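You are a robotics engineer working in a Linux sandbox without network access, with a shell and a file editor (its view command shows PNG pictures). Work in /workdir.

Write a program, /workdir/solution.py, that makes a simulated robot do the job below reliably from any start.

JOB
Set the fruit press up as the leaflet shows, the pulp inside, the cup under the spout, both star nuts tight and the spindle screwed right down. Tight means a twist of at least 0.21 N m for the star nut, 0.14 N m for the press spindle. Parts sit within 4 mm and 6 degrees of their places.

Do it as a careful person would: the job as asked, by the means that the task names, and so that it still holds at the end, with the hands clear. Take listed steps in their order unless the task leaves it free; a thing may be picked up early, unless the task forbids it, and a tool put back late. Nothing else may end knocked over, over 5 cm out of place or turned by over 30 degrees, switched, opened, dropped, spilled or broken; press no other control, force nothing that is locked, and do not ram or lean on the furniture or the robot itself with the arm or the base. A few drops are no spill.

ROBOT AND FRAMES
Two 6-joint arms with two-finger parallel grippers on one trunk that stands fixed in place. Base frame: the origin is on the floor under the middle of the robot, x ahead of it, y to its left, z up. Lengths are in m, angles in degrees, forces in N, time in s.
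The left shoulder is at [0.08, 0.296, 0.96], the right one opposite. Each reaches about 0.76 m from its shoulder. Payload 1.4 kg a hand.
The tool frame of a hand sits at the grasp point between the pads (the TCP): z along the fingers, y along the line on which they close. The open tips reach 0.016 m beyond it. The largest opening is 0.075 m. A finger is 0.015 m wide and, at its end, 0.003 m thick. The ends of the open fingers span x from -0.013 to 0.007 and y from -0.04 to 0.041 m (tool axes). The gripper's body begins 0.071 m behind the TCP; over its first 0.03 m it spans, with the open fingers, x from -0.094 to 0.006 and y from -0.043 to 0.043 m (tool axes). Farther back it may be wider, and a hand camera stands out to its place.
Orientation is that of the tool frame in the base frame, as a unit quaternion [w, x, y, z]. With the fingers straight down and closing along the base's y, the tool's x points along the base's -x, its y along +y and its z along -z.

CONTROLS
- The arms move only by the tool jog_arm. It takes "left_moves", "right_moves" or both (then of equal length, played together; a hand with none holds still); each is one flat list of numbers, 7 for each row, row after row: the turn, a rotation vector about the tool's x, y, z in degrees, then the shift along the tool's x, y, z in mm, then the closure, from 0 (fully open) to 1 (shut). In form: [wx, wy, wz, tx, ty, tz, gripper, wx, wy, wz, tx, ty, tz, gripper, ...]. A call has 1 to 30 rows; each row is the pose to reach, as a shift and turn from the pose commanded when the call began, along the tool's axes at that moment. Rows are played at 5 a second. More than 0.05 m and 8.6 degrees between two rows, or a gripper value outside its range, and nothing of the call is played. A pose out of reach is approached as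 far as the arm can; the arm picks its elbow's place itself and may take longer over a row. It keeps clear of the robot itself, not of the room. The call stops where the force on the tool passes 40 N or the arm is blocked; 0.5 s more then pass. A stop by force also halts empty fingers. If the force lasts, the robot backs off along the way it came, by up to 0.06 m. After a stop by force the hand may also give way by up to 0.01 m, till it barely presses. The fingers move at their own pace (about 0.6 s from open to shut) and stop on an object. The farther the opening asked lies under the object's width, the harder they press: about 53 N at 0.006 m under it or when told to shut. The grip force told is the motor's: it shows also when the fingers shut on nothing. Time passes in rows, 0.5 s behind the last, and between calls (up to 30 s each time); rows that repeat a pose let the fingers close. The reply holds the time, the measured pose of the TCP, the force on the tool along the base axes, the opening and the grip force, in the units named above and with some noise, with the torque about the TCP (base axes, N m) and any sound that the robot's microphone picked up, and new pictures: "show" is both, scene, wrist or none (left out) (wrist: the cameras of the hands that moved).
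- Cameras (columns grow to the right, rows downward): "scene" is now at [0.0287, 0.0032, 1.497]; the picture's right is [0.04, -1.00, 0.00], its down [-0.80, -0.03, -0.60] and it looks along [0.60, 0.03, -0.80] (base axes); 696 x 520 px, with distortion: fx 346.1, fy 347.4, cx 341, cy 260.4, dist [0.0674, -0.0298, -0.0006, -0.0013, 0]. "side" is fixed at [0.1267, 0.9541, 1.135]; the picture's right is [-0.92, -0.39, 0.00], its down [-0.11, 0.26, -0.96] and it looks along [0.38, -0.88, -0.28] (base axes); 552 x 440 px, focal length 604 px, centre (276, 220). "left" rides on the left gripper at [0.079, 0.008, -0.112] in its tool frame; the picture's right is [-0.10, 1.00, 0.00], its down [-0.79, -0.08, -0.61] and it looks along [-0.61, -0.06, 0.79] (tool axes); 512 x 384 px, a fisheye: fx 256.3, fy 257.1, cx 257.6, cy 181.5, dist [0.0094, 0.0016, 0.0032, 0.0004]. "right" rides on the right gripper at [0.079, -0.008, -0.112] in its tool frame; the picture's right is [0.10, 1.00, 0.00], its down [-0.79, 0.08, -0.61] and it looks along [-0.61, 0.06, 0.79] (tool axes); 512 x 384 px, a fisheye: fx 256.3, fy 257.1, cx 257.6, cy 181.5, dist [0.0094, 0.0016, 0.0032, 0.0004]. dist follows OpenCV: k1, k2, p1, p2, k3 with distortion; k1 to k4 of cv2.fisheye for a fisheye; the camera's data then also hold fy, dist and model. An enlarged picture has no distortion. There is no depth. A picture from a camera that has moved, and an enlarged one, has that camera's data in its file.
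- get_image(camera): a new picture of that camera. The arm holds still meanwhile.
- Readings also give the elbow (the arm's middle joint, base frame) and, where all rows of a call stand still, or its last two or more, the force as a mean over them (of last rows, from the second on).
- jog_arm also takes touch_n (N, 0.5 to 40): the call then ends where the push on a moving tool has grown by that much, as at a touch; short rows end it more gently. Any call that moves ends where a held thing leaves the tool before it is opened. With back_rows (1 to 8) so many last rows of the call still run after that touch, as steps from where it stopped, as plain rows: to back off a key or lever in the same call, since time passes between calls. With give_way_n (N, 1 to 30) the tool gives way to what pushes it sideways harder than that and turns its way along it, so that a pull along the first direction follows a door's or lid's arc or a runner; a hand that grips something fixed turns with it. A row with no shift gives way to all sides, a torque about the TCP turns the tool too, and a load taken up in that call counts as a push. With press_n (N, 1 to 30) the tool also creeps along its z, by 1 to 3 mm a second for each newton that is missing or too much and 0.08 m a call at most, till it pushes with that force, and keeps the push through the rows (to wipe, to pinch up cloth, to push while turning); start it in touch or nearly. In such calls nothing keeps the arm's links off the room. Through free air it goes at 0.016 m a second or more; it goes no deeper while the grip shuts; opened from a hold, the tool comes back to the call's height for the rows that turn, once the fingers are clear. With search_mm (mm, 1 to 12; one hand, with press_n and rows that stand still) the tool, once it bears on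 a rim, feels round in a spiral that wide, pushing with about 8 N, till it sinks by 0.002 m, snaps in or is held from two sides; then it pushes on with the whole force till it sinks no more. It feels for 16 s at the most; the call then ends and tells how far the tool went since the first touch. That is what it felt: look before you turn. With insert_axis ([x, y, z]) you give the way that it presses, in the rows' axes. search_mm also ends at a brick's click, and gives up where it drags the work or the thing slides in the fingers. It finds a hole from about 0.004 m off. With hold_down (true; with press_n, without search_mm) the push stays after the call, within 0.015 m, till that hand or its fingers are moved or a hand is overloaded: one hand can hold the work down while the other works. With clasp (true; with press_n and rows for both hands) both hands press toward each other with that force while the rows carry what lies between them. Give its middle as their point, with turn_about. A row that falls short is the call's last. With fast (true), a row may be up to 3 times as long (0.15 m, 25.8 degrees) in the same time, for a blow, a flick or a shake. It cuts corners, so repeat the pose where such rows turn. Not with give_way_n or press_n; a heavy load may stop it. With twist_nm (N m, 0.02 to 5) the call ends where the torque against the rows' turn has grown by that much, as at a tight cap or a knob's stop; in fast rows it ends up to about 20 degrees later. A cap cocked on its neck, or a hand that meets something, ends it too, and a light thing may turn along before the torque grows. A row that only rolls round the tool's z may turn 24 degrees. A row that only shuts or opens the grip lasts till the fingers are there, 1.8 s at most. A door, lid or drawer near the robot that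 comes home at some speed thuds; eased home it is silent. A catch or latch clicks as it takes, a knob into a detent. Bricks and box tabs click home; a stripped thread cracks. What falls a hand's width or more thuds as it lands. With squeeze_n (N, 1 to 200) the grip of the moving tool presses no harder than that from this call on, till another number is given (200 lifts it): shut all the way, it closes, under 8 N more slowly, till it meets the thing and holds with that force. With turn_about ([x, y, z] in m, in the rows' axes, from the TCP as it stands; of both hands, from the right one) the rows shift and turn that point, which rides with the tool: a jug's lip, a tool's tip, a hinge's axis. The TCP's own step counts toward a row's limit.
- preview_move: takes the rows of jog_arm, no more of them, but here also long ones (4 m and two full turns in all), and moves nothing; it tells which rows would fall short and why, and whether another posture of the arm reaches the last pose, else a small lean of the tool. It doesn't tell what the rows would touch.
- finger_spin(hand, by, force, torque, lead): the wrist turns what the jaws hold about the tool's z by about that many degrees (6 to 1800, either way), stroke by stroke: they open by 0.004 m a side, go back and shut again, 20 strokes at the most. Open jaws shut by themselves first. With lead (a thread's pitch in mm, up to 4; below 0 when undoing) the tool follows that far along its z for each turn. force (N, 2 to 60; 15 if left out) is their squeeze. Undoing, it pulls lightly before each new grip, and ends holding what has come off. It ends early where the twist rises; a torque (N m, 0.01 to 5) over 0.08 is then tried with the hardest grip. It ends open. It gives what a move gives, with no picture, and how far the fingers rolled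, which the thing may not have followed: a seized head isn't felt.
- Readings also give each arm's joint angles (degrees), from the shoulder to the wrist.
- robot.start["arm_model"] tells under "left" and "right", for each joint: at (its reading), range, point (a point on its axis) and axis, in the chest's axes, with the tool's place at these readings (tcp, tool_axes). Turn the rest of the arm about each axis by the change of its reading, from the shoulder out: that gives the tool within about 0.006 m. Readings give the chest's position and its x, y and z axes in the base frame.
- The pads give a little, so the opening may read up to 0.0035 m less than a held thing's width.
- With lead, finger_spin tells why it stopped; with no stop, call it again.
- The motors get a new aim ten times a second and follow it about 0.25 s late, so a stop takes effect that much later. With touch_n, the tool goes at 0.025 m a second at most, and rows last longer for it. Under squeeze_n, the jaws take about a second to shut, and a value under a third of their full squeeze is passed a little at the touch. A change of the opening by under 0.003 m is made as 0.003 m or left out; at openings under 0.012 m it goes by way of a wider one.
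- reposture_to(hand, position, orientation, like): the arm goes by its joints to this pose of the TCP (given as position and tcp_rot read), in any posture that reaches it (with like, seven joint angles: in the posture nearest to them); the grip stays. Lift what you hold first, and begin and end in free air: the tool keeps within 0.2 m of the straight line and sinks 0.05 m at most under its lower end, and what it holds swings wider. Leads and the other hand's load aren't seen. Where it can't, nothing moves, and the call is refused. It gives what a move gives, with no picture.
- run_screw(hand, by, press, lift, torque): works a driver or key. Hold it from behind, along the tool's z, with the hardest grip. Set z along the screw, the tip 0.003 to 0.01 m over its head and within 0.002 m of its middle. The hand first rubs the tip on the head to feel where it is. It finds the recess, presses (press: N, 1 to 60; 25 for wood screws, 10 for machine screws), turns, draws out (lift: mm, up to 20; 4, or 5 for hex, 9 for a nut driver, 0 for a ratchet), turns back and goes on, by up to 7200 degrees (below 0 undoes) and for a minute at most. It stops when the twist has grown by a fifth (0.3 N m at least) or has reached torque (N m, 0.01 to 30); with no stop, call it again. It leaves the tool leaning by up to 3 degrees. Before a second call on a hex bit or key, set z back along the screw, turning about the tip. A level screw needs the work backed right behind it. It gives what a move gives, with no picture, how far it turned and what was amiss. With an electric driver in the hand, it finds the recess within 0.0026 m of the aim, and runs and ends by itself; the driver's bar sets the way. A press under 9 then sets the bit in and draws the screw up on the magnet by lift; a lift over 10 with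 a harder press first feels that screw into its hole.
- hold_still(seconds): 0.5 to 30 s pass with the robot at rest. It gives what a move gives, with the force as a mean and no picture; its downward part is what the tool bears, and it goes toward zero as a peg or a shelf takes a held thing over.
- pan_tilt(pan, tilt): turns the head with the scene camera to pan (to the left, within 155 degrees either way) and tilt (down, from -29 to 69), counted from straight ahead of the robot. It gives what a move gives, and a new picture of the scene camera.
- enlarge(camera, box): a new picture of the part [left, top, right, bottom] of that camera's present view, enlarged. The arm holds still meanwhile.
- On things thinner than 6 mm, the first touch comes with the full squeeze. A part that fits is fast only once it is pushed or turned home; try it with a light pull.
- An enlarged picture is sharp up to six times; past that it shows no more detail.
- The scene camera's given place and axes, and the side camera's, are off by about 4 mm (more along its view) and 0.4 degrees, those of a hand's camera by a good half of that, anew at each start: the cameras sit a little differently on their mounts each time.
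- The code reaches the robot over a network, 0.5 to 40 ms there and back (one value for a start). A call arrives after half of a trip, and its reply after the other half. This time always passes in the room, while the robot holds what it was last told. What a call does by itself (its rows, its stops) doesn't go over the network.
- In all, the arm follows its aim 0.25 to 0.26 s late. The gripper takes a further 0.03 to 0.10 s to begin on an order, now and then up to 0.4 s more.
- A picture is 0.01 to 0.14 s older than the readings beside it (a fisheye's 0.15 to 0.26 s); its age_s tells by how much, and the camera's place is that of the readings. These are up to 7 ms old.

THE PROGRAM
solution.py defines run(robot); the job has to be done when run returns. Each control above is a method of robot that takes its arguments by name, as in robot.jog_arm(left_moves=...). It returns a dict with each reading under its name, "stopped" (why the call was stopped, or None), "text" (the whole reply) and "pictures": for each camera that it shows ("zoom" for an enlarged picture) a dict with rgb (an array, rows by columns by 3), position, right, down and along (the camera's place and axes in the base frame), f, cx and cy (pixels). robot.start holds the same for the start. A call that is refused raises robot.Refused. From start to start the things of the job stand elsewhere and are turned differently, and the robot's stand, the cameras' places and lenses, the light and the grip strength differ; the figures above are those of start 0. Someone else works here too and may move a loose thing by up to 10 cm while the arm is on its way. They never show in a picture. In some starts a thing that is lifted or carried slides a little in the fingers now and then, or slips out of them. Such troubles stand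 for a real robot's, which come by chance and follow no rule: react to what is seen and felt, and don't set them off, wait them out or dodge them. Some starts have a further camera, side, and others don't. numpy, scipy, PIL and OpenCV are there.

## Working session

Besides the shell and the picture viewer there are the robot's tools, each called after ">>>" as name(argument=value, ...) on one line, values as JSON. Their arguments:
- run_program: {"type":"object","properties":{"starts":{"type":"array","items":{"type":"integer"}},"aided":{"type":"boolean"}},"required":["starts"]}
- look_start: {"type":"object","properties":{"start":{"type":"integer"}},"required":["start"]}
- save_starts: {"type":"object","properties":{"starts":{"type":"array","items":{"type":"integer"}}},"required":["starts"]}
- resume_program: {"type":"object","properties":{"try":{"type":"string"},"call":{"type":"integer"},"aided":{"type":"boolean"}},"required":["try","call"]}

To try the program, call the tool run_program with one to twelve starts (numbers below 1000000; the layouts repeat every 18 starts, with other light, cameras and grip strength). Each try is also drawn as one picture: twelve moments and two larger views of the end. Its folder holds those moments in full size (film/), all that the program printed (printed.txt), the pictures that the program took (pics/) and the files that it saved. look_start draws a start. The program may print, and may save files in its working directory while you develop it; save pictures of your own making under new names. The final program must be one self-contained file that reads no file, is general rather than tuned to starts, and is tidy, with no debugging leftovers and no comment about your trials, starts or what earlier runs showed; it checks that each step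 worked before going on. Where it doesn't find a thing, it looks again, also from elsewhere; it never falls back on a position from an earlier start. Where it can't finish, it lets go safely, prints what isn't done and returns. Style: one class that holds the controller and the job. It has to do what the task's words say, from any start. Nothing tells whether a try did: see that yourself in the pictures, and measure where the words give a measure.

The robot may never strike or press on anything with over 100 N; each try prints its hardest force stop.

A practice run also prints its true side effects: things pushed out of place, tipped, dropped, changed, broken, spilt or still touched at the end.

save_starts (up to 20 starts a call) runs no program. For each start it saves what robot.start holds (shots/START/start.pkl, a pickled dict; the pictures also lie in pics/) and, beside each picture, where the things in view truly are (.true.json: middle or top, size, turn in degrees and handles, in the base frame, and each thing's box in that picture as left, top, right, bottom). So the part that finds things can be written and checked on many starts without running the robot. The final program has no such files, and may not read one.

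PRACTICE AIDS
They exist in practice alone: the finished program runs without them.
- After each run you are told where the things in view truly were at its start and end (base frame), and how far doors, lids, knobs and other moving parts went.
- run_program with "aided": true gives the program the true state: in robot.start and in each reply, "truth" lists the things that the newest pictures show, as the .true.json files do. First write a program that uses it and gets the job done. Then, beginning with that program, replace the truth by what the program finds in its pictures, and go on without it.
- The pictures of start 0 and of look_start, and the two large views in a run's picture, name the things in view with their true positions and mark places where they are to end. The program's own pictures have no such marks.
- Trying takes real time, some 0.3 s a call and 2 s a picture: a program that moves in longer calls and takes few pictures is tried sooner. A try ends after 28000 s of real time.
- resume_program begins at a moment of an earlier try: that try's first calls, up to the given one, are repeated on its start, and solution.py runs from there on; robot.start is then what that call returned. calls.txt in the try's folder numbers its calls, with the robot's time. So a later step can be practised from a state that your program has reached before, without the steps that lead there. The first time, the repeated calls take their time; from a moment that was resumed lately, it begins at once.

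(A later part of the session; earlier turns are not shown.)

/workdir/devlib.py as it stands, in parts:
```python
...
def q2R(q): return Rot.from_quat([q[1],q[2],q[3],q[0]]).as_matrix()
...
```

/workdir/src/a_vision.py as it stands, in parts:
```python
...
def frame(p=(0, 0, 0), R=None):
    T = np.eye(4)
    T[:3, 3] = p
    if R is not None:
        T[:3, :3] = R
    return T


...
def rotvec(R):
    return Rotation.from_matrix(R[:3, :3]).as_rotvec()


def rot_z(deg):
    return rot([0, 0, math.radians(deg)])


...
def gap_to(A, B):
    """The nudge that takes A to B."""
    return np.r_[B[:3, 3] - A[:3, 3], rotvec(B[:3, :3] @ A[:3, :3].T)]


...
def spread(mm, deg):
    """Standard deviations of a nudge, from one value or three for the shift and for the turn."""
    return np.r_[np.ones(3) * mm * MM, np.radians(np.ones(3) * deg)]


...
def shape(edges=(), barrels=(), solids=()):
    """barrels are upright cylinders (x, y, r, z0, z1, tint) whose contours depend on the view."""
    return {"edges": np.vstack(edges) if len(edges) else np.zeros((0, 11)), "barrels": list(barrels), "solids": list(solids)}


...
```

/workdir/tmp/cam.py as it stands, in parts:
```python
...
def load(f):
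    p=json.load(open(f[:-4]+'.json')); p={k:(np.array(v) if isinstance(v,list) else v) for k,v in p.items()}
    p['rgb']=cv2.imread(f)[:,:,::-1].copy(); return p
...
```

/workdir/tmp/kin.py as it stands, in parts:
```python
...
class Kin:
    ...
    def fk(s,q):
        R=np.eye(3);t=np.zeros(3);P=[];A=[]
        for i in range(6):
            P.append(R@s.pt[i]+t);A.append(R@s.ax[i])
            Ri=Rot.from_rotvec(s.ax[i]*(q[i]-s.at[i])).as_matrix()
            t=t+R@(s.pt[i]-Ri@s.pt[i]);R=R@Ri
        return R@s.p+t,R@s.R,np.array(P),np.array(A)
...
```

View /workdir/start0/pics/000_scene.png

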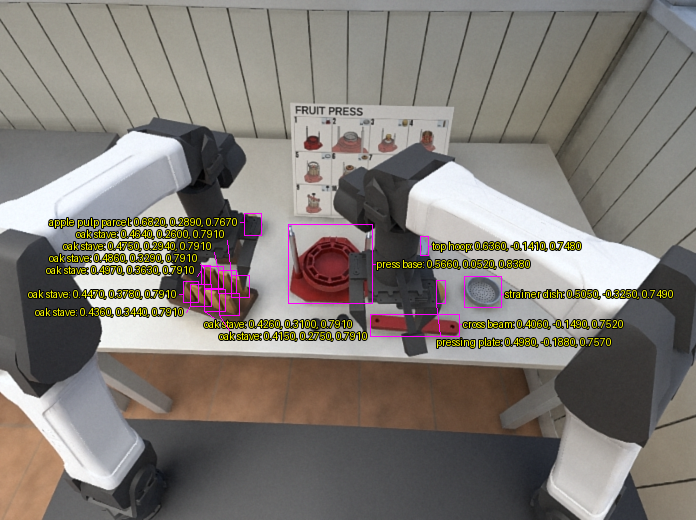

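```bash
cd /workdir; cat tmp/basefit.py tmp/partfit.py tmp/armfit.py tmp/armmodel.py tmp/truth.py; ls runs; ls runs/007_start4/pics | head -150 | tr '\n' ' '
```

```text
import sys; sys.path[:0]=['tmp','src']
from cam import load
from a_vision import *
import glob,json,pickle
P0=dict(ft=5,xb=-74.5,yb=59.5,xs0=-46,xs1=46,ys=104,xf=134,yf=34,rx0=84,rx1=124,ry=29,rw=2,rz=13,bx=72.5,by=16,R=72,Ri=68,zb0=47.5,zb=65,a0=42.5,a1=45.9,a2=55.3,a3=59.3,sw=12.4,zr=69.5,py=86,pr=7,pz=169,sr=4,sz=197,px=0,spx=90,spy=8,spz=62,zf=54)
def base(p):
    g=type('o',(),p)
    foot=[(g.xb,-g.yb),(g.xs0,-g.ys),(g.xs1,-g.ys),(g.xf,-g.yf),(g.xf,g.yf),(g.xs1,g.ys),(g.xs0,g.ys),(g.xb,g.yb)]
    L=lambda a,b,s,t,n: line(a,b,s,t,norm(np.subtract(b,a))/n)
    def O(c,z,t,inw,trim,n):
        C=np.c_[np.array(c,float),np.full(len(c),z)]; o=[]
        for a,b in zip(C,np.roll(C,-1,0)):
            u=unit(b-a); o.append(L(a+trim*u,b-trim*u,inw*np.cross(UP,u),t,n))
        return np.vstack(o)
    Ci=lambda r,z,t,side,at,n: circle(r,z,t,side,at,2*np.pi*r/(n+.5))
    E=[contour(O(foot,g.ft,RED,1,6,12)),contour(O(foot,0.0,RED,1,6,12),-1),Ci(g.R,g.zb,ANY,(-1,0),(0,0),90)[3:-2],Ci(g.Ri,g.zb,LIGHT,(1,0),(0,0),90)[3:-2],Ci(g.R,g.zb0,LIGHT,(0,1),(0,0),90)[3:-2],
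       O(polygon(10,g.a0),g.zr,LIGHT,-1,2,5),O(polygon(10,g.a3),g.zr,LIGHT,1,2,6)]
    for k in range(10):
        c=turned(oblong(g.a1,g.a2,-g.sw,g.sw),18+36*k); E.append(O(c,g.zr,LIGHT,-1,2,3))
    S=[prism(foot,0,g.ft),tube(g.R,g.zb0,g.zf),tube(g.R,g.zb0,g.zb,g.Ri),tube(g.a3,g.zb0,g.zr,g.a0+2),prism(oblong(60,g.spx,-10,10),g.zb0,g.spz),tube(24,0,g.zb0)]
    B=[]
    for s in (1,-1):
        at=(g.px,s*g.py)
        E+=[Ci(g.pr,g.pz,ANY,(-1,0),at,12),Ci(g.sr-.7,g.sz,ANY,(-1,0),at,12)]
        E.append(O(oblong(g.rx0,g.rx1,s*g.ry-g.rw,s*g.ry+g.rw),g.rz,LIGHT,1,1,4))
        B+=[(*at,g.pr,110,160,ANY),(*at,g.sr,175,191,ANY)]
        S+=[tube(g.pr,0,g.pz,0,at),tube(g.sr,0,g.sz,0,at),tube(11,0,20,0,at)]
    E.append(O(oblong(g.bx-1.5,g.bx+1.5,-g.by,g.by),g.rz,LIGHT,1,1,4))
    return shape(E,B,S)
def draw(pic,m,T,sc=1.5,bl=()):
    im=cv2.resize(pic['rgb'][:,:,::-1],None,fx=sc,fy=sc,interpolation=cv2.INTER_CUBIC); E=seen_edges(pic,m,T,bl); U=pixels(pic,apply(T,E[:,:3]))*sc-.5
    for u in U: cv2.circle(im,(int(u[0]*8),int(u[1]*8)),8,(0,255,0),-1,cv2.LINE_AA,3)
    return im
def visible_idx(pic,m,T):
    eye=inv(T)[:3,3]; E=edges_from(m,eye); C=apply(T,E[:,:3])
    return np.where(in_picture(pic,pixels(pic,C))&(((eye-E[:,:3])*E[:,6:9]).sum(1)*E[:,10]>=0)&~hidden(m['solids'],E[:,:3],eye)&(np.abs((unit(eye-E[:,:3])*E[:,3:6]).sum(1))<.97))[0]
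def posefit(pic,m,T,reaches,sd):
    T0=T
    for reach in reaches:
        E=seen_edges(pic,m,T); C,U,n,G=edge_geometry(pic,E,T); d,st=find_edges(pic,E,U,n,reach)
        J=np.c_[G,np.cross(C-T[:3,3],G)]; x=np.zeros(6); x0=gap_to(T0,T)
        for it in range(4):
            w=np.sqrt(st.clip(0,.2)/.2)/(1+((d-J@x)/(reach*.3))**2)/(reach*.5)**2
            x=np.linalg.solve(J.T@(J*w[:,None])+np.diag(1/sd**2),J.T@(w*d)-x0/sd**2)
        T=nudged(T,x)
    return T,np.mean((np.abs(d)<1.2)&(st>0))
def bundle(views,build,p,free,iters,log=True):
    for reach in iters:
        m=build(p); ms=[build({**p,k:p[k]+0.02}) for k in free]; n_=len(free); N=n_+6*len(views)
        H=np.zeros((N,N)); b=np.zeros(N)
        for vi,v in enumerate(views):
            pic,T,T0,sd=v; eye=inv(T)[:3,3]; idx=visible_idx(pic,m,T); E=edges_from(m,eye)[idx]
            C,U,n,G=edge_geometry(pic,E,T); d,st=find_edges(pic,E,U,n,reach)
            Js=np.array([(((edges_from(k,eye)[idx,:3]-E[:,:3])@T[:3,:3].T)*G).sum(1)/0.02 for k in ms]).T
            J=np.c_[Js,G,np.cross(C-T[:3,3],G)]; w=np.sqrt(st.clip(0,.2)/.2)/(1+(d/(reach*.35))**2)
            ix=np.r_[0:n_,n_+6*vi:n_+6*vi+6]; H[np.ix_(ix,ix)]+=J.T@(J*w[:,None]); b[ix]+=J.T@(w*d)
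            H[ix[n_:],ix[n_:]]+=1/sd**2; b[ix[n_:]]-=gap_to(T0,T)/sd**2
        H[range(n_),range(n_)]+=1
        x=np.linalg.solve(H,b)
        for k,dx in zip(free,x): p[k]+=dx
        for vi,v in enumerate(views): v[1]=nudged(v[1],x[n_+6*vi:n_+6*vi+6])
    if log: print({k:round(float(p[k]),1) for k in free})
def truth(s,name):
    for f in glob.glob(f'shots/{s}/pics/*.true.json'):
        for t in json.load(open(f))['things']:
            if t['name']==name: return t
def base_true(s):
    t=truth(s,'press base'); return flat(*t['centre'][:2],0.74,t['yaw']-90)@frame((-0.030,0,0))
if __name__=='__main__':
    p=dict(P0); m=base(p); views=[]
    L=[(s,f'survey/{s}/005_zoom.png') for s in (0,3,4,5,9,12,15,16)]+[(s,f'survey/{s}/008_zoom.png') for s in (0,4,9)]+[(4,f'runs/007_start4/pics/{n}_zoom.png') for n in ('006','010','015','019','024','029')]
    for s,f in L:
        pic=load(f); T0=inv(camera_frame(pic))@base_true(s); hand='007' in f
        sd=spread(20,4) if hand else spread(6,0.7); rng=np.random.default_rng(0)
        c=[posefit(pic,m,nudged(T0,rng.normal(size=6)*sd*.5*(k>0)),(30,20,12,8,5,4,3),sd) for k in range(25 if hand else 8)]
        T,q=max(c,key=lambda a:a[1]); print(f,round(q,2),(gap_to(T0,T)*[1e3,1e3,1e3,57,57,57]).round(1)); views.append([pic,T,T0,sd])
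    free=[k for k in p if k not in('ys','spx','spy','spz','zf','px')]
    bundle(views,base,p,free,(8,8,6,6,5,5,4,4,3,3,3,3,2,2,2))
    pickle.dump((p,[v[1:] for v in views],L),open('tmp/basefit.pkl','wb'))
    m=base(p); cv2.imwrite('tmp/m.png',np.hstack([draw(views[i][0],m,views[i][1])[:660] for i in (10,15)]))
import sys; sys.path[:0]=['tmp','src']
from basefit import *
from cam import onz
Ci=lambda r,z,t,side=(-1,0),at=(0,0),n=48: circle(r,z,t,side,at,2*np.pi*r/(n+.5))
def o(p): return type('o',(),p)
def strainer(p):
    g=o(p); return shape([Ci(g.R,g.h,ANY),Ci(g.Ri,g.h,ANY),Ci(g.Rb,0,ANY),Ci(g.Rf,g.f,ANY)],[],[tube(g.R,0,g.h,g.Ri-.3),tube(g.R,0,g.f)])
def hoop(p):
    g=o(p); return shape([Ci(g.R,g.h,ANY),Ci(g.Ri,g.h,ANY),Ci(g.R,0,ANY),Ci(g.Ri,g.f,ANY)],[],[tube(g.R,0,g.h,g.R-4),tube(g.R,g.f,g.h,g.Ri)])
def plate(p):
    g=o(p); return shape([contour(Ci(g.R,g.t,WOOD)),contour(Ci(g.R,0,WOOD),-1),Ci(g.r,g.h,ANY,n=24),Ci(g.ri,g.h,ANY,n=24),Ci(g.r,g.t,DARK,n=24)],[(0,0,g.r,14,30,DARK)],[tube(g.R,0,g.t),tube(g.r,0,g.h)])
def beam(p):
    g=o(p); E=[]
    for z,sg in((g.t,1),(0,-1)):
        for s in(1,-1):
            E+=[contour(line((-90,s*g.W,z),(90,s*g.W,z),(0,-s,0),RED),sg),contour(line((s*g.L,-8,z),(s*g.L,8,z),(-s,0,0),RED,2),sg)]
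    for s in(1,-1): E.append(Ci(g.hr,g.t,LIGHT,(1,0),(s*g.hx,0),16))
    E+=[Ci(g.r,g.h,WOOD,n=24),Ci(g.ri,g.h,WOOD,(1,0),n=24)]
    return shape(E,[],[prism(oblong(-g.L,g.L,-g.W,g.W),0,g.t),tube(g.r,0,g.h)])
def cup(p):
    g=o(p); return shape([Ci(g.R,g.h,ANY),Ci(g.Ri,g.h,ANY),Ci(g.R,0,ANY)],[(0,0,g.R,4,36,ANY)],[tube(g.R,0,g.h,g.Ri),tube(g.R,0,3)])
def nut(p):
    g=o(p); return shape([contour(Ci(g.R,g.h,DARK)),contour(Ci(g.R,g.z0,DARK),-1),contour(Ci(g.r,0,DARK),-1)],[(0,0,g.R,8,16,DARK)],[tube(g.R,g.z0,g.h),tube(g.r,0,g.h)])
def parcel(p):
    g=o(p); return shape([contour(Ci(g.r,g.h,WOOD)),contour(Ci(g.r,0,WOOD),-1)],[(0,0,g.R,15,39,WOOD)],[tube(g.r,0,g.h)])
SH=dict(strainer=(strainer,dict(R=41.5,Ri=38.5,h=18,Rb=41,Rf=33,f=2),'strainer dish'),hoop=(hoop,dict(R=62.5,Ri=46,h=16,f=12),'top hoop'),plate=(plate,dict(R=44.5,t=12,r=11.5,ri=8,h=34),'pressing plate'),
 beam=(beam,dict(W=15,L=102,t=18,hr=4.7,hx=86,r=11,ri=6.3,h=24),'cross beam'),parcel=(parcel,dict(r=27,R=30,h=54),'apple pulp parcel'),cup=(cup,dict(R=25,Ri=22.5,h=42),None),nut=(nut,dict(R=15,h=18,z0=6,r=10),None))
close=dict(beam='046',plate='051',strainer='055',hoop='060',cup='064',nut='039')
out=[]
for name in sys.argv[1:]:
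    build,p,tn=SH[name]; m=build(p); views=[]; L=[]
    if tn:
        for s in (0,4,9,12,15,11,3):
            t=truth(s,tn); W=flat(*t['centre'][:2],0.74,t['yaw']); Z=sorted(glob.glob(f'survey/{s}/*zoom.png'))
            L+=[(Z[1 if name=='parcel' else 2],W),(Z[3],W)]
            if s==4 and name in close: L.append((f'runs/007_start4/pics/{close[name]}_zoom.png',W))
    else:
        for xy in {'cup':[(0.488,-0.315)],'nut':[(0.225,0.261),(0.224,0.028)]}[name]:
            W=flat(*xy,0.74); L+=[(f,W) for f in glob.glob('survey/4/*zoom.png')+[f'runs/007_start4/pics/{n}_zoom.png' for n in (close[name],'030','046')]]
    for f,W in L:
        pic=load(f); T0=inv(camera_frame(pic))@W; hand=pic['rgb'].shape[0]==512; sd=spread((20,20,6),3) if hand else spread(5,0.4); rng=np.random.default_rng(0)
        if len(seen_edges(pic,m,T0))<25: continue
        c=[posefit(pic,m,nudged(T0,rng.normal(size=6)*sd*.7*(k>0)),(20,12,8,5,4,3),sd) for k in range(30 if hand else 10)]
        T,q=max(c,key=lambda a:a[1])
        if q>0.5 or hand: views.append([pic,T,T0,sd]); print(f[-22:-9],round(q,2),end='; ')
    print(); bundle(views,build,p,list(p),(8,6,5,4,4,3,3,3,2,2,2,2)); m=build(p)
    for v in sorted(views,key=lambda v:-v[0]['f']/v[1][2,3])[:3]:
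        u=pixels(v[0],apply(v[1],[0,0,0.012])); r=v[0]['f']/v[1][2,3]*{'beam':.11,'hoop':.075,'nut':.025}.get(name,.055); sc=130/r
        im=draw(v[0],m,v[1],sc); out.append(cv2.getRectSubPix(im,(260,260),tuple(u*sc)))
out+=[out[0]*0]*(-len(out)%6)
cv2.imwrite('tmp/m.png',np.vstack([np.hstack(out[i:i+6]) for i in range(0,len(out),6)]))
import sys; sys.path[:0]=['tmp','src']
from basefit import *
p=pickle.load(open('tmp/basefit.pkl','rb'))[0]; m=base(p)
s=int(sys.argv[1]); log,am=pickle.load(open(f'runs/009_start{s}/log.pkl','rb')); out=[]
fing=[prism(oblong(-30,8,30,60),-70,16),prism(oblong(-30,8,-60,-30),-70,16)]
for e in log:
    pic=e['pic']; Cf=camera_frame(pic); T0=inv(Cf)@base_true(s); sd=spread(20,4); rng=np.random.default_rng(0); best=(None,0)
    for k in range(40):
        x=rng.normal(size=6)*spread(4,2)*(k>0); T=inv(nudged(Cf,x))@base_true(s)
        c=posefit(pic,m,T,(30,20,12,8,5,4,3,2,2),sd)
        if c[1]>best[1]: best=c
        if best[1]>0.7: break
    out.append(dict({k:v for k,v in e.items() if k!='pic'},Cf=Cf,T=best[0],q_=best[1]))
    pic.pop(('smooth',0.7),0)
print(s,np.round([o['q_'] for o in out],2))
pickle.dump((out,am),open(f'tmp/arm{s}.pkl','wb'))
import sys; sys.path[:0]=['tmp','src','.']
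from basefit import *
from kin import Kin
from devlib import q2R
from scipy.optimize import least_squares
np.set_printoptions(suppress=True,linewidth=200,precision=2)
def grav(k,q):
    p,R,P,A=k.fk(q)
    pts=[((P[1]+P[2])/2,1.4,2),((P[2]+P[3])/2,1.0,3),(P[4],0.5,4),(P[5],0.4,5),(p+R@[-0.044,0,-0.09],0.7,6)]
    return np.array([sum(m*9.81*np.cross(c-P[j],[0,0,-1])@A[j] for c,m,n in pts if n>j) for j in range(6)])
for s in (12,8):
  out,am=pickle.load(open(f'tmp/arm{s}.pkl','rb'))
  for h in('left','right'):
    k=Kin(am[h],np.array([0,0,0.96])); D=[]
    for o in out:
        if o['h']!=h or o['q_']<0.8: continue
        r=o['r']; Tt=frame(r[h+'_position'],q2R(r[h+'_tcp_rot'])); q=np.radians(np.array(r[h+'_joint angles'])[[0,1,3,4,5,6]])
        q,_=k.ik(Tt[:3,3],Tt[:3,:3],q); M=inv(Tt)@o['Cf']; D.append((q,M,o['T'],np.sign(o['q']-o['q0']),grav(k,q)))
    M=frame(np.mean([d[1][:3,3] for d in D],0),Rotation.from_matrix([d[1][:3,:3] for d in D]).mean().as_matrix())
    def res(x,use):
        r=[]
        for q,_,T,sg,g in D:
            dq=x[:6]+use[0]*x[18:24]*sg+use[1]*x[24:30]*g+use[2]*(x[30:36]*np.sin(q)+x[36:42]*np.cos(q))
            p,R=k.fk(q+np.radians(dq))[:2]; C=frame(p,R)@nudged(M,x[6:12]*spread(1,1))
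            g_=gap_to(nudged(base_true(s),x[12:18]*spread(1,1))@frame((0,0,.068)),C@T@frame((0,0,.068)))/spread(1,1); r+=list(g_/[.3,.3,.3,.15,.15,.15])
        return np.r_[r,x[:6]/3,x[6:9]/3,x[9:12]/.5,x[12:15]/2,x[15:17]/.05,x[17]/.5,x[18:24]/.5,x[24:30]/.5,x[30:42]/1]
    for use in((0,0,0),(1,0,0),(1,1,0),(1,1,1)):
        f=least_squares(res,np.zeros(42),args=(use,),max_nfev=8); r=f.fun[:6*len(D)].reshape(-1,6)*[.3,.3,.3,.15,.15,.15]; x=f.x
        print(s,h,use,'rms',r.std(0))
        if use==(1,1,0): print('   off',x[:6],'cam',x[6:12],'base',x[12:18],'\n   lash',x[18:24],'sag deg/Nm',x[24:30])
        if use==(1,1,1): print('   sin',x[30:36],'cos',x[36:42])
print(M.round(4),np.array([d[4] for d in D])[:4])
import json,glob,pickle,numpy as np
for s in range(18):
    T={}
    for f in glob.glob(f'shots/{s}/pics/*.true.json'):
        for t in json.load(open(f))['things']:
            T[(t['name'],tuple(t['centre']))]=t
    st=pickle.load(open(f'shots/{s}/start.pkl','rb'))
    print('---',s,list(st['pictures']),st['left_position'],st['right_position'],st['chest position'],st['head pan, tilt'], st['pictures']['scene']['f'])
    sv=[t for t in T.values() if t['name']=='oak stave']
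    print('  staves',len(sv),np.mean([t['centre'] for t in sv],0).round(3),sv[0]['yaw'],sv[0]['size'])
    for t in T.values():
        if t['name']!='oak stave': print('  ',t['name'],t['centre'],t['size'],t['yaw'],t['tilt'],{k:v for k,v in t.items() if k not in('name','centre','size','yaw','tilt','box','foot_top_z')} or '')
002_start0
003_start0
004_start1
004_start13
004_start2
005_start0
005_start3
005_start4
005_start5
005_start6
005_start7
005_start8
005_start9
006_start10
006_start11
006_start12
006_start14
006_start15
006_start16
006_start17
007_start4
008_start12
008_start8
009_start12
009_start8
000_left.json 000_left.png 000_right.json 000_right.png 000_scene.json 000_scene.png 000_side.json 000_side.png 005_left.json 005_left.png 006_zoom.json 006_zoom.png 009_left.json 009_left.png 010_zoom.json 010_zoom.png 014_left.json 014_left.png 015_zoom.json 015_zoom.png 018_left.json 018_left.png 019_zoom.json 019_zoom.png 023_left.json 023_left.png 024_zoom.json 024_zoom.png 028_left.json 028_left.png 029_zoom.json 029_zoom.png 030_zoom.json 030_zoom.png 034_left.json 034_left.png 035_zoom.json 035_zoom.png 038_left.json 038_left.png 039_zoom.json 039_zoom.png 040_side.json 040_side.png 045_right.json 045_right.png 046_zoom.json 046_zoom.png 050_right.json 050_right.png 051_zoom.json 051_zoom.png 054_right.json 054_right.png 055_zoom.json 055_zoom.png 059_right.json 059_right.png 060_zoom.json 060_zoom.png 063_right.json 063_right.png 064_zoom.json 064_zoom.png 
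```

```bash
cd /workdir; python3 tmp/mont.py tmp/m.png 3 runs/007_start4/pics/{030_zoom,035_zoom,039_zoom,034_left,064_zoom,055_zoom}.png; python3 -c "
import cv2;print(cv2.imread('/workdir/tmp/m.png').shape)"; cat tmp/mont.py
```

```text
(1024, 1656, 3)
import sys,cv2,numpy as np
out=sys.argv[1]; nc=int(sys.argv[2]); fs=sys.argv[3:]
ims=[cv2.imread(f) for f in fs]
h=max(i.shape[0] for i in ims); w=max(i.shape[1] for i in ims)
nr=(len(ims)+nc-1)//nc
g=np.zeros((nr*h,nc*w,3),np.uint8)
for k,(i,f) in enumerate(zip(ims,fs)):
    r,c=divmod(k,nc); g[r*h:r*h+i.shape[0],c*w:c*w+i.shape[1]]=i
    cv2.putText(g,f.split('/')[-1][:-4],(c*w+3,r*h+14),0,0.45,(0,255,255),1)
cv2.imwrite(out,g)
```

View /workdir/tmp/m.png

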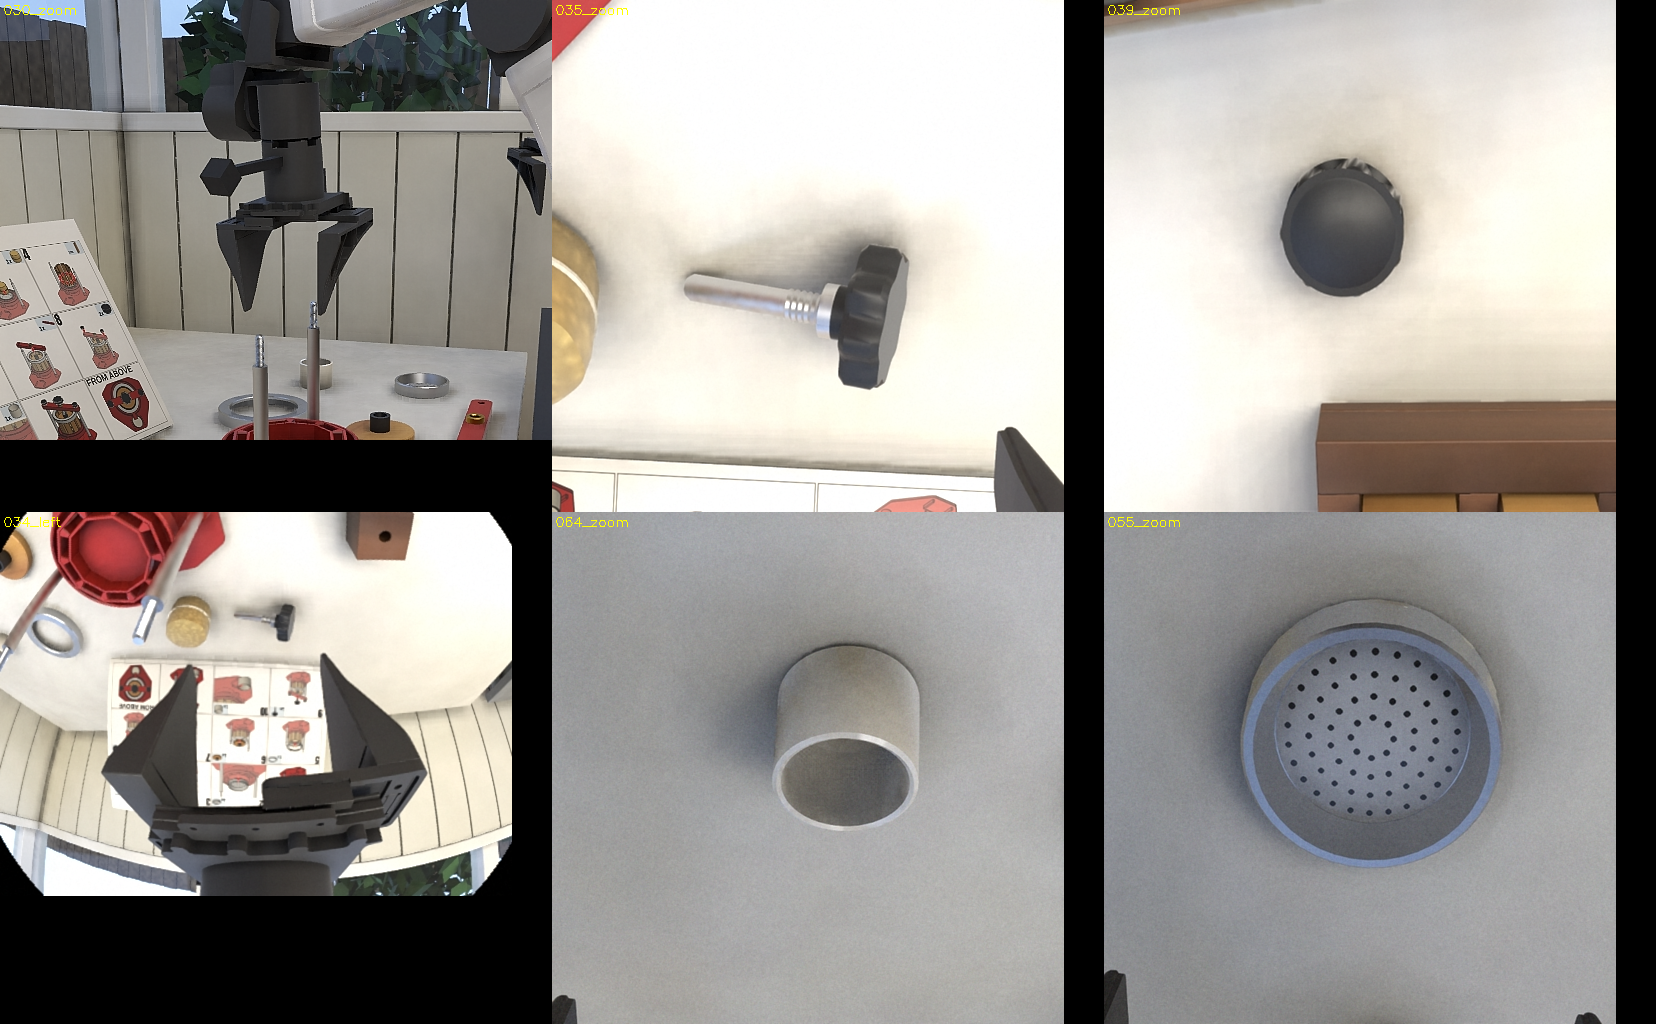

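```bash
cd /workdir; cat > tmp/t1.py <<'E'
import sys; sys.path[:0]=['tmp','src','.']
import pickle,numpy as np
from kin import Kin
np.set_printoptions(suppress=True,linewidth=200,precision=4)
for S in (0,5):
  st=pickle.load(open(f'shots/{S}/start.pkl','rb'))
  for h in ('left','right')[:2 if S==0 else 1]:
    k=Kin(st['arm_model'][h],np.array(st['chest position']))
    p,R,P,A=k.fk(np.radians([0,0,90,0,90,0]))
    print(h,st['chest position'],'\n',np.c_[P,A].round(4),p.round(4),R.round(3).tolist())
print({k:v for k,v in st.items() if k not in('pictures','arm_model','text','truth')})
print({k:v for k,v in st['pictures']['left'].items() if k!='rgb'})
print(st['arm_model']['left'])
out,am=pickle.load(open('tmp/arm12.pkl','rb')); print(out[3]['r'])
print([pickle.load(open(f'shots/{S}/start.pkl','rb'))['chest position'] for S in range(18)])
E
timeout 100 python3 tmp/t1.py
```

```text
left [-0.0002, 0.0, 0.9601] 
 [[ 0.0598  0.3     0.9192  0.      0.     -1.    ]
 [ 0.0797  0.3     0.9601  0.      1.      0.    ]
 [ 0.0798  0.2999  1.2242  0.      1.     -0.    ]
 [ 0.3248  0.3     1.2841  0.      1.      0.    ]
 [ 0.3987  0.3     1.3236  0.0001 -0.      1.    ]
 [ 0.4341  0.2999  1.2841 -1.      0.      0.    ]] [0.565  0.3    1.2401] [[-0.0, -0.0, 1.0], [-0.0, 1.0, 0.0], [-1.0, -0.0, -0.0]]
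right [-0.0002, 0.0, 0.9601] 
 [[ 0.0598 -0.3     0.9192  0.      0.      1.    ]
 [ 0.0798 -0.2999  0.9601  0.      1.      0.    ]
 [ 0.0798 -0.3     1.2241  0.      1.     -0.    ]
 [ 0.3248 -0.3     1.2841  0.      1.     -0.    ]
 [ 0.3988 -0.3     1.3237 -0.      0.     -1.    ]
 [ 0.4341 -0.3     1.2842  1.     -0.     -0.    ]] [ 0.5651 -0.3     1.2402] [[-0.0, 0.0, 1.0], [0.0, 1.0, -0.0], [-1.0, 0.0, -0.0]]
left [-0.0001, -0.0001, 0.9599] 
 [[ 0.0599  0.2999  0.919   0.      0.     -1.    ]
 [ 0.0799  0.2999  0.9599 -0.0001  1.      0.    ]
 [ 0.0798  0.2999  1.2239 -0.0001  1.      0.    ]
 [ 0.3249  0.2999  1.2839 -0.0001  1.      0.    ]
 [ 0.3989  0.2999  1.3235 -0.     -0.      1.    ]
 [ 0.4342  0.2999  1.2839 -1.     -0.0001  0.    ]] [0.5652 0.3    1.2399] [[0.0, -0.0, 1.0], [0.0, 1.0, 0.0], [-1.0, 0.0, 0.0]]
{'stopped': None, 't': 0.0, 'left_position': [0.2809, 0.4366, 1.0198], 'left_tcp_rot': [-0.003, -0.004, 1.0, 0.002], 'left_force': [0.5, 0.2, -0.6], 'left_ft_torque': [0.03, -0.01, -0.03], 'left_finger_gap': 0.0751, 'left_grasp_force': 0.1, 'left_joint angles': [-27.1, 6.5, 0.0, 88.7, 85.0, 90.3, -26.6], 'left_elbow': [0.104, 0.323, 1.222], 'right_position': [0.2949, -0.1523, 0.981], 'right_tcp_rot': [-0.001, -0.006, 1.0, 0.007], 'right_force': [0.1, -1.3, 0.1], 'right_ft_torque': [0.04, -0.03, 0.0], 'right_finger_gap': 0.0751, 'right_grasp_force': 0.1, 'right_joint angles': [27.6, 9.2, 0.0, 94.5, 76.1, 89.3, 26.9], 'right_elbow': [0.1151, -0.271, 1.221], 'chest position': [-0.0001, -0.0001, 0.9599], 'chest axes': [[1.0, 0.0004, 0.0], [-0.0004, 1.0, 0.0], [0.0, 0.0, 1.0]], 'head pan, tilt': [-15.3, 55.1]}
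{'position': array([0.2024, 0.4436, 1.1331]), 'right': array([0.0889, 0.9961, 0.002 ]), 'down': array([ 0.7911, -0.0719,  0.6074]), 'along': array([ 0.6051, -0.0524, -0.7944]), 'f': 256.3, 'cx': 257.6, 'cy': 181.5, 'fy': 257.1, 'dist': array([0.0094, 0.0016, 0.0032, 0.0004]), 'model': 'fisheye', 'age_s': 0.204}
{'at': [-27.13, 6.46, 0.0, 88.74, 84.98, 90.31, -26.63], 'range': [[-148.0, 173.0], [-88.0, 118.0], [0.0, 0.0], [2.0, 175.0], [-88.0, 88.0], [2.0, 178.0], [-118.0, 118.0]], 'point': [[0.06, 0.3, -0.0409], [0.0778, 0.3091, 0.0], [0.0778, 0.3091, 0.0], [0.1042, 0.3226, 0.2623], [0.3262, 0.4364, 0.2999], [0.3612, 0.4543, 0.2258], [0.3258, 0.4364, 0.1906]], 'axis': [[0.0, 0.0, -1.0], [-0.4561, 0.8899, 0.0], [0.0, 0.0, 0.0], [-0.4561, 0.8899, 0.0], [-0.4561, 0.8899, 0.0], [0.8899, 0.4561, -0.0031], [0.0053, -0.0034, 1.0]], 'slides': [False, False, False, False, False, False, False], 'tcp': [0.2811, 0.4365, 0.0598], 'tool_axes': [[-1.0, -0.0087, 0.0052], [-0.0087, 1.0, 0.0035], [-0.0053, 0.0034, -1.0]]}
{'stopped': None, 'text': 't: 14.2\nleft_position: [0.3445, 0.1051, 0.9858]\nleft_tcp_rot: [0.142, 0.053, 0.98, -0.129]\nleft_force: [-6.3, 2.6, -4.1]\nleft_mean force: [-6.86, 2.64, -4.34]\nleft_ft_torque: [0.0, -0.14, 0.15]\nleft_finger_gap: 0.0749\nleft_grasp_force: 0.0\nleft_joint angles: [28.5, 4.8, 0.0, 99.3, 54.6, 83.8, 23.5]\nleft_elbow: [0.097, 0.2799, 1.2229]\nright_position: [0.1492, -0.4551, 1.0114]\nright_tcp_rot: [0.036, 0.503, 0.863, -0.025]\nright_force: [3.1, -2.4, 3.1]\nright_mean force: [3.04, -2.34, 3.0]\nright_ft_torque: [0.02, 0.1, -0.11]\nright_finger_gap: 0.0749\nright_grasp_force: 0.0\nright_joint angles: [-59.8, -14.8, 0.0, 109.5, 80.3, 90.5, 0.6]\nright_elbow: [0.0359, -0.2589, 1.2149]\nchest position: [0.0001, -0.0001, 0.9599]\nchest axes: [[1.0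, 0.0, 0.0], [0.0, 1.0, 0.0], [0.0, 0.0, 1.0]]\nhead pan, tilt: [3.6, 61.3]', 't': 14.2, 'left_position': [0.3445, 0.1051, 0.9858], 'left_tcp_rot': [0.142, 0.053, 0.98, -0.129], 'left_force': [-6.3, 2.6, -4.1], 'left_mean force': [-6.86, 2.64, -4.34], 'left_ft_torque': [0.0, -0.14, 0.15], 'left_finger_gap': 0.0749, 'left_grasp_force': 0.0, 'left_joint angles': [28.5, 4.8, 0.0, 99.3, 54.6, 83.8, 23.5], 'left_elbow': [0.097, 0.2799, 1.2229], 'right_position': [0.1492, -0.4551, 1.0114], 'right_tcp_rot': [0.036, 0.503, 0.863, -0.025], 'right_force': [3.1, -2.4, 3.1], 'right_mean force': [3.04, -2.34, 3.0], 'right_ft_torque': [0.02, 0.1, -0.11], 'right_finger_gap': 0.0749, 'right_grasp_force': 0.0, 'right_joint angles': [-59.8, -14.8, 0.0, 109.5, 80.3, 90.5, 0.6], 'right_elbow': [0.0359, -0.2589, 1.2149], 'chest position': [0.0001, -0.0001, 0.9599], 'chest axes': [[1.0, 0.0, 0.0], [0.0, 1.0, 0.0], [0.0, 0.0, 1.0]], 'head pan, tilt': [3.6, 61.3]}
[[-0.0002, 0.0, 0.9601], [-0.0001, -0.0, 0.96], [-0.0002, 0.0, 0.96], [0.0, -0.0001, 0.9598], [0.0001, -0.0001, 0.9601], [-0.0001, -0.0001, 0.9599], [-0.0, 0.0002, 0.9599], [0.0001, 0.0001, 0.9601], [0.0, -0.0001, 0.9599], [-0.0001, 0.0001, 0.96], [0.0, -0.0001, 0.96], [-0.0, 0.0002, 0.9599], [0.0001, -0.0001, 0.9599], [0.0, -0.0, 0.96], [-0.0, 0.0001, 0.9598], [-0.0001, 0.0, 0.9601], [0.0002, -0.0001, 0.9601], [0.0, -0.0001, 0.9601]]
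```

```bash
cd /workdir; cat > src/b_arm.py <<'E'


# ---------------------------------------------------------------- arm geometry

HANDS = ("left", "right")
SIDE = {"left": 1, "right": -1}
UPPER_ARM, FOREARM, WRIST = 0.264, math.hypot(0.245, 0.06), 0.074
FOREARM_KINK = math.atan2(0.06, 0.245)
TCP_FROM_WRIST = np.array([0.044, 0.0, 0.1663])
TOOL_AXES = np.array([[0.0, 0, 1], [0, 1, 0], [-1, 0, 0]])
JOINT_LOW = np.radians([-148, -88, 22, -88, -88, -118])
JOINT_HIGH = np.radians([148, 118, 175, 88, 88, 118])


def turns(axis, a):
    R = np.zeros(np.shape(a) + (3, 3))
    i, j = (axis + 1) % 3, (axis + 2) % 3
    R[..., axis, axis] = 1
    R[..., i, i] = R[..., j, j] = np.cos(a)
    R[..., j, i] = np.sin(a)
    R[..., i, j] = -np.sin(a)
    return R


def chain(shoulder, q):
    """Tool frames for joint angles q (..., 6), with a point on each joint's axis and its direction."""
    q = np.asarray(q, float)
    R1 = turns(2, q[..., 0])
    fore = q[..., 1] + q[..., 2] - math.pi / 2
    R4 = R1 @ turns(1, fore + q[..., 3])
    R5 = R4 @ turns(2, q[..., 4])
    p2 = shoulder + 0.02 * R1[..., 0]
    p3 = p2 + UPPER_ARM * (R1 @ turns(1, q[..., 1]))[..., 2]
    p4 = p3 + FOREARM * (R1 @ turns(1, fore - FOREARM_KINK))[..., 0]
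    p5 = p4 + WRIST * R4[..., 0]
    T = np.zeros(q.shape[:-1] + (4, 4))
    T[..., :3, :3] = R5 @ turns(0, q[..., 5]) @ TOOL_AXES
    T[..., :3, 3] = p5 + T[..., :3, :3] @ TCP_FROM_WRIST
    T[..., 3, 3] = 1
    points = np.stack([p2 * 0 + shoulder, p2, p3, p4, p5, p5], -2)
    return T, points, np.stack([R1[..., 2], R1[..., 1], R1[..., 1], R1[..., 1], R4[..., 2], R5[..., 0]], -2)


def joints_for(shoulder, T):
    """Joint angles that bring the tool to the frames T (..., 4, 4); a frame out of reach straightens the elbow."""
    w = T[..., :3, 3] - T[..., :3, :3] @ TCP_FROM_WRIST - shoulder
    q1 = np.arctan2(w[..., 1], w[..., 0])
    M = turns(2, -q1) @ T[..., :3, :3] @ TOOL_AXES.T
    pitch = np.arctan2(-M[..., 2, 0], M[..., 0, 0])
    r = np.hypot(w[..., 0], w[..., 1]) - 0.02 - WRIST * np.cos(pitch)
    z = w[..., 2] + WRIST * np.sin(pitch)
    bend = np.arccos(np.clip((r * r + z * z - UPPER_ARM ** 2 - FOREARM ** 2) / (2 * UPPER_ARM * FOREARM), -1, 1))
    q2 = np.arctan2(r, z) - np.arctan2(FOREARM * np.sin(bend), UPPER_ARM + FOREARM * np.cos(bend))
    q3 = bend + FOREARM_KINK
    q4 = (pitch - q2 - q3 + 1.5 * math.pi) % (2 * math.pi) - math.pi
    return np.stack([q1, q2, q3, q4, np.arcsin(M[..., 1, 0].clip(-1, 1)), np.arctan2(-M[..., 1, 2], M[..., 1, 1])], -1)


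def joint_room(q):
    """Degrees left to the nearest joint limit."""
    return np.degrees(np.minimum(q - JOINT_LOW, JOINT_HIGH - q).min(-1))


def hand_frame(p, yaw, tilt=0.0):
    """The tool at p with level jaws, its fingers tilted from straight down toward the heading yaw."""
    return frame(p, rot_z(yaw) @ rot([0, -math.radians(tilt), 0]) @ np.diag([-1.0, 1, -1]))
E
cat > build.sh <<'E'
#!/bin/bash
cd /workdir; cat src/[a-z]_*.py > press.py
E
chmod +x build.sh; ./build.sh; cat > tmp/t1.py <<'E'
import sys; sys.path[:0]=['tmp','.']
from press import *
import pickle
from devlib import q2R
np.set_printoptions(suppress=True,linewidth=200,precision=3)
out,am=pickle.load(open('tmp/arm12.pkl','rb'))
for h in HANDS:
  D=[];Ms=[]
  for o in out:
    if o['h']!=h: continue
    r=o['r']; T=frame(r[h+'_position'],q2R(r[h+'_tcp_rot'])); sh=np.array([0.06,0.3*SIDE[h],0.96]); q=joints_for(sh,T)
    a=np.array(r[h+'_joint angles'])[[0,1,3,4,5,6]]; s=SIDE[h]; a=(a-[0,0,0,0,90,0])*[-s,1,1,1,s,-s]
    D.append(np.r_[np.degrees(q)-a,gap_to(chain(sh,q)[0],T)*1e3,gap_to(chain(sh,np.radians(a))[0],T)/spread(1,1)]); M=inv(T)@o['Cf']; Ms.append(np.r_[M[:3,3]*1e3,np.degrees(rotvec(M))])
  print(np.mean(D,0),'\n',np.std(D,0)); print(np.mean(Ms,0),np.std(Ms,0))
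E
timeout 100 python3 tmp/t1.py
```

```text
[ 0.011  0.024 -0.03   0.023 -0.015  0.002  0.    -0.     0.     0.    -0.     0.     0.035  0.016 -0.    -0.004  0.021  0.004] 
 [0.036 0.068 0.095 0.083 0.052 0.051 0.    0.    0.    0.    0.    0.    0.208 0.225 0.242 0.046 0.065 0.054]
[  79.005    8.002 -112.732  -28.482  -31.354   91.773] [0.392 0.439 0.155 0.053 0.056 0.041]
[ 0.007  0.021 -0.012  0.022 -0.005 -0.004  0.     0.     0.    -0.     0.    -0.    -0.048 -0.012 -0.104 -0.026  0.02   0.01 ] 
 [0.037 0.073 0.133 0.115 0.065 0.06  0.    0.    0.    0.    0.    0.    0.204 0.184 0.27  0.061 0.066 0.061]
[  80.312   -8.314 -111.733  -30.616  -27.74    81.096] [0.566 0.712 0.184 0.045 0.066 0.049]
```

```bash
cd /workdir; cat > tmp/t1.py <<'E'
import sys; sys.path[:0]=['tmp','.']
from press import *
import pickle
from devlib import q2R
np.set_printoptions(suppress=True,linewidth=200,precision=2)
out,am=pickle.load(open('tmp/arm12.pkl','rb'))
h='right'
for o in [o for o in out if o['h']==h][:14]:
    r=o['r']; T=frame(r[h+'_position'],q2R(r[h+'_tcp_rot'])); M=inv(T)@o['Cf']
    print(r['t'],np.r_[M[:3,3]*1e3,np.degrees(rotvec(M))],r[h+'_joint angles'],np.degrees(o['q']-o['q0']))
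print(o.keys())
E
timeout 100 python3 tmp/t1.py; cat solution.py
```

```text
116.2 [  80.36   -8.93 -111.96  -30.58  -27.65   81.12] [31.7, 27.2, 0.0, 64.8, 75.8, 77.4, 25.1] [ 91.51  43.43 -46.67  -4.54 -13.49  25.26]
118.5 [  80.37   -8.37 -111.98  -30.56  -27.87   81.08] [42.5, 27.9, 0.0, 69.2, 63.1, 94.9, 33.1] [ 10.82   0.22   5.08 -13.35  18.11   8.61]
121.3 [  79.35   -9.   -111.77  -30.57  -27.71   81.14] [34.9, 27.5, 0.0, 69.6, 67.0, 82.6, 63.2] [ -7.77   0.7   -0.62   4.57 -13.08  30.67]
123.8 [  79.5    -9.11 -111.69  -30.55  -27.68   81.02] [34.6, 30.0, 0.0, 67.9, 68.4, 81.2, 64.4] [ 3. -3.  3. -3.  3. -3.]
128.7 [  80.97   -7.65 -112.    -30.68  -27.78   81.14] [25.6, 32.8, 0.0, 59.2, 74.9, 65.6, -63.4] [  -9.17    3.99   -9.91    7.11  -16.38 -128.32]
132.1 [  80.71   -8.39 -111.81  -30.58  -27.77   81.03] [32.4, 24.9, 0.0, 71.1, 68.1, 78.7, -2.9] [ 7.17 -9.45 13.07 -7.79 13.66 61.18]
134.2 [  80.57   -8.24 -111.88  -30.59  -27.76   81.11] [27.1, 23.5, 0.0, 75.8, 63.5, 72.1, -11.5] [-5.26 -2.57  5.13 -5.12 -7.28 -9.34]
136.9 [  80.99   -8.4  -111.87  -30.67  -27.69   81.07] [26.9, 21.3, 0.0, 77.3, 62.2, 70.7, -13.0] [ 3.  3. -3.  3.  3.  3.]
139.6 [  81.     -7.38 -111.99  -30.57  -27.82   81.13] [33.0, 7.2, 0.0, 95.8, 51.0, 78.7, -32.8] [  6.36 -15.09  19.09 -11.87   8.43 -20.53]
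144.7 [  79.13   -8.86 -111.51  -30.64  -27.64   81.17] [46.1, 23.5, 0.0, 68.6, 71.0, 97.5, 98.4] [ 13.44  17.19 -28.17  20.64  19.07 131.66]
148.5 [  80.42   -8.57 -111.93  -30.63  -27.7    81.15] [42.9, 3.3, 0.0, 100.8, 45.9, 93.5, 17.4] [ -3.46 -21.42  33.24 -26.16  -4.56 -81.8 ]
151.0 [  80.34   -8.92 -112.01  -30.66  -27.67   81.05] [42.2, 1.3, 0.0, 103.2, 43.9, 92.3, 15.9] [ 3.  3. -3.  3.  3.  3.]
153.5 [  80.9    -7.97 -111.73  -30.58  -27.8    81.06] [45.8, 37.7, 0.0, 52.9, 75.1, 96.5, -0.1] [  3.92  37.35 -51.45  31.99   4.65 -16.55]
157.1 [  79.95   -6.93 -111.43  -30.59  -27.74   81.16] [48.8, 43.8, 0.0, 42.5, 81.8, 96.0, -57.9] [  3.26   7.34 -11.52   7.37  -0.95 -58.36]
dict_keys(['h', 'r', 'cmd', 'q', 'q0', 'rep', 'Cf', 'T', 'q_'])
import sys; sys.path.insert(0,'/workdir')
from devlib import *
def run(robot):
    watchdog(600); d=Dev(robot); log=[]; rng=np.random.default_rng(1)
    t=[t for t in robot.start['truth'] if t['name']=='press base'][0]; a=np.radians(t['yaw']-90)
    B=np.array(t['centre'])-0.02*np.array([np.cos(a),np.sin(a),0]); B[2]=0.79
    park=[-60,-15,110,80,90,0]
    d.joints('right',park)
    for h in ('left','right'):
        n=0; k=d.k[h]
        for _ in range(3000):
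            if n>=24: break
            yaw=(-35 if h=='left' else 35)+rng.uniform(-100,100); R=ori(yaw,rng.uniform(-5,45))@Rot.from_euler('x',rng.uniform(-20,20),degrees=True).as_matrix()
            a=np.radians(rng.uniform(12,25)); p=B-R@(np.array([0.079,0,-0.112])+rng.uniform(.28,.38)*np.array([-np.sin(a),0,np.cos(a)]))
            q,e=k.ik(p,R,d.q(h))
            if e>1e-3 or p[2]<0.98 or p[0]<0.22 or (p+R@[0.079,0,-0.112])[2]<1.0 or np.min(np.minimum(q-k.rng[:,0],k.rng[:,1]-q))<0.06 or q[2]<0.45: continue
            q0=d.q(h)
            if min(k.fk(q0+(q-q0)*t)[0][2] for t in np.linspace(0.2,1,9))<0.972: continue
            n+=1; d.joints(h,np.degrees(q))
            for rep in range(2 if n%3==0 else 1):
                if rep:
                    q0=q+np.radians(3)*np.sign(q-q0); d.joints(h,np.degrees(q0)); d.joints(h,np.degrees(q))
                d.last=robot.hold_still(seconds=0.5)
                r=robot.enlarge(camera=h,box=[137,0,377,180])
                log.append(dict(h=h,r={k:v for k,v in d.last.items() if k not in('pictures','truth')},cmd=d.cmd[h],q=q,q0=q0,pic=r['pictures']['zoom'],rep=rep))
        d.joints(h,park)
    pickle.dump((log,robot.start['arm_model']),open('log.pkl','wb'))
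```

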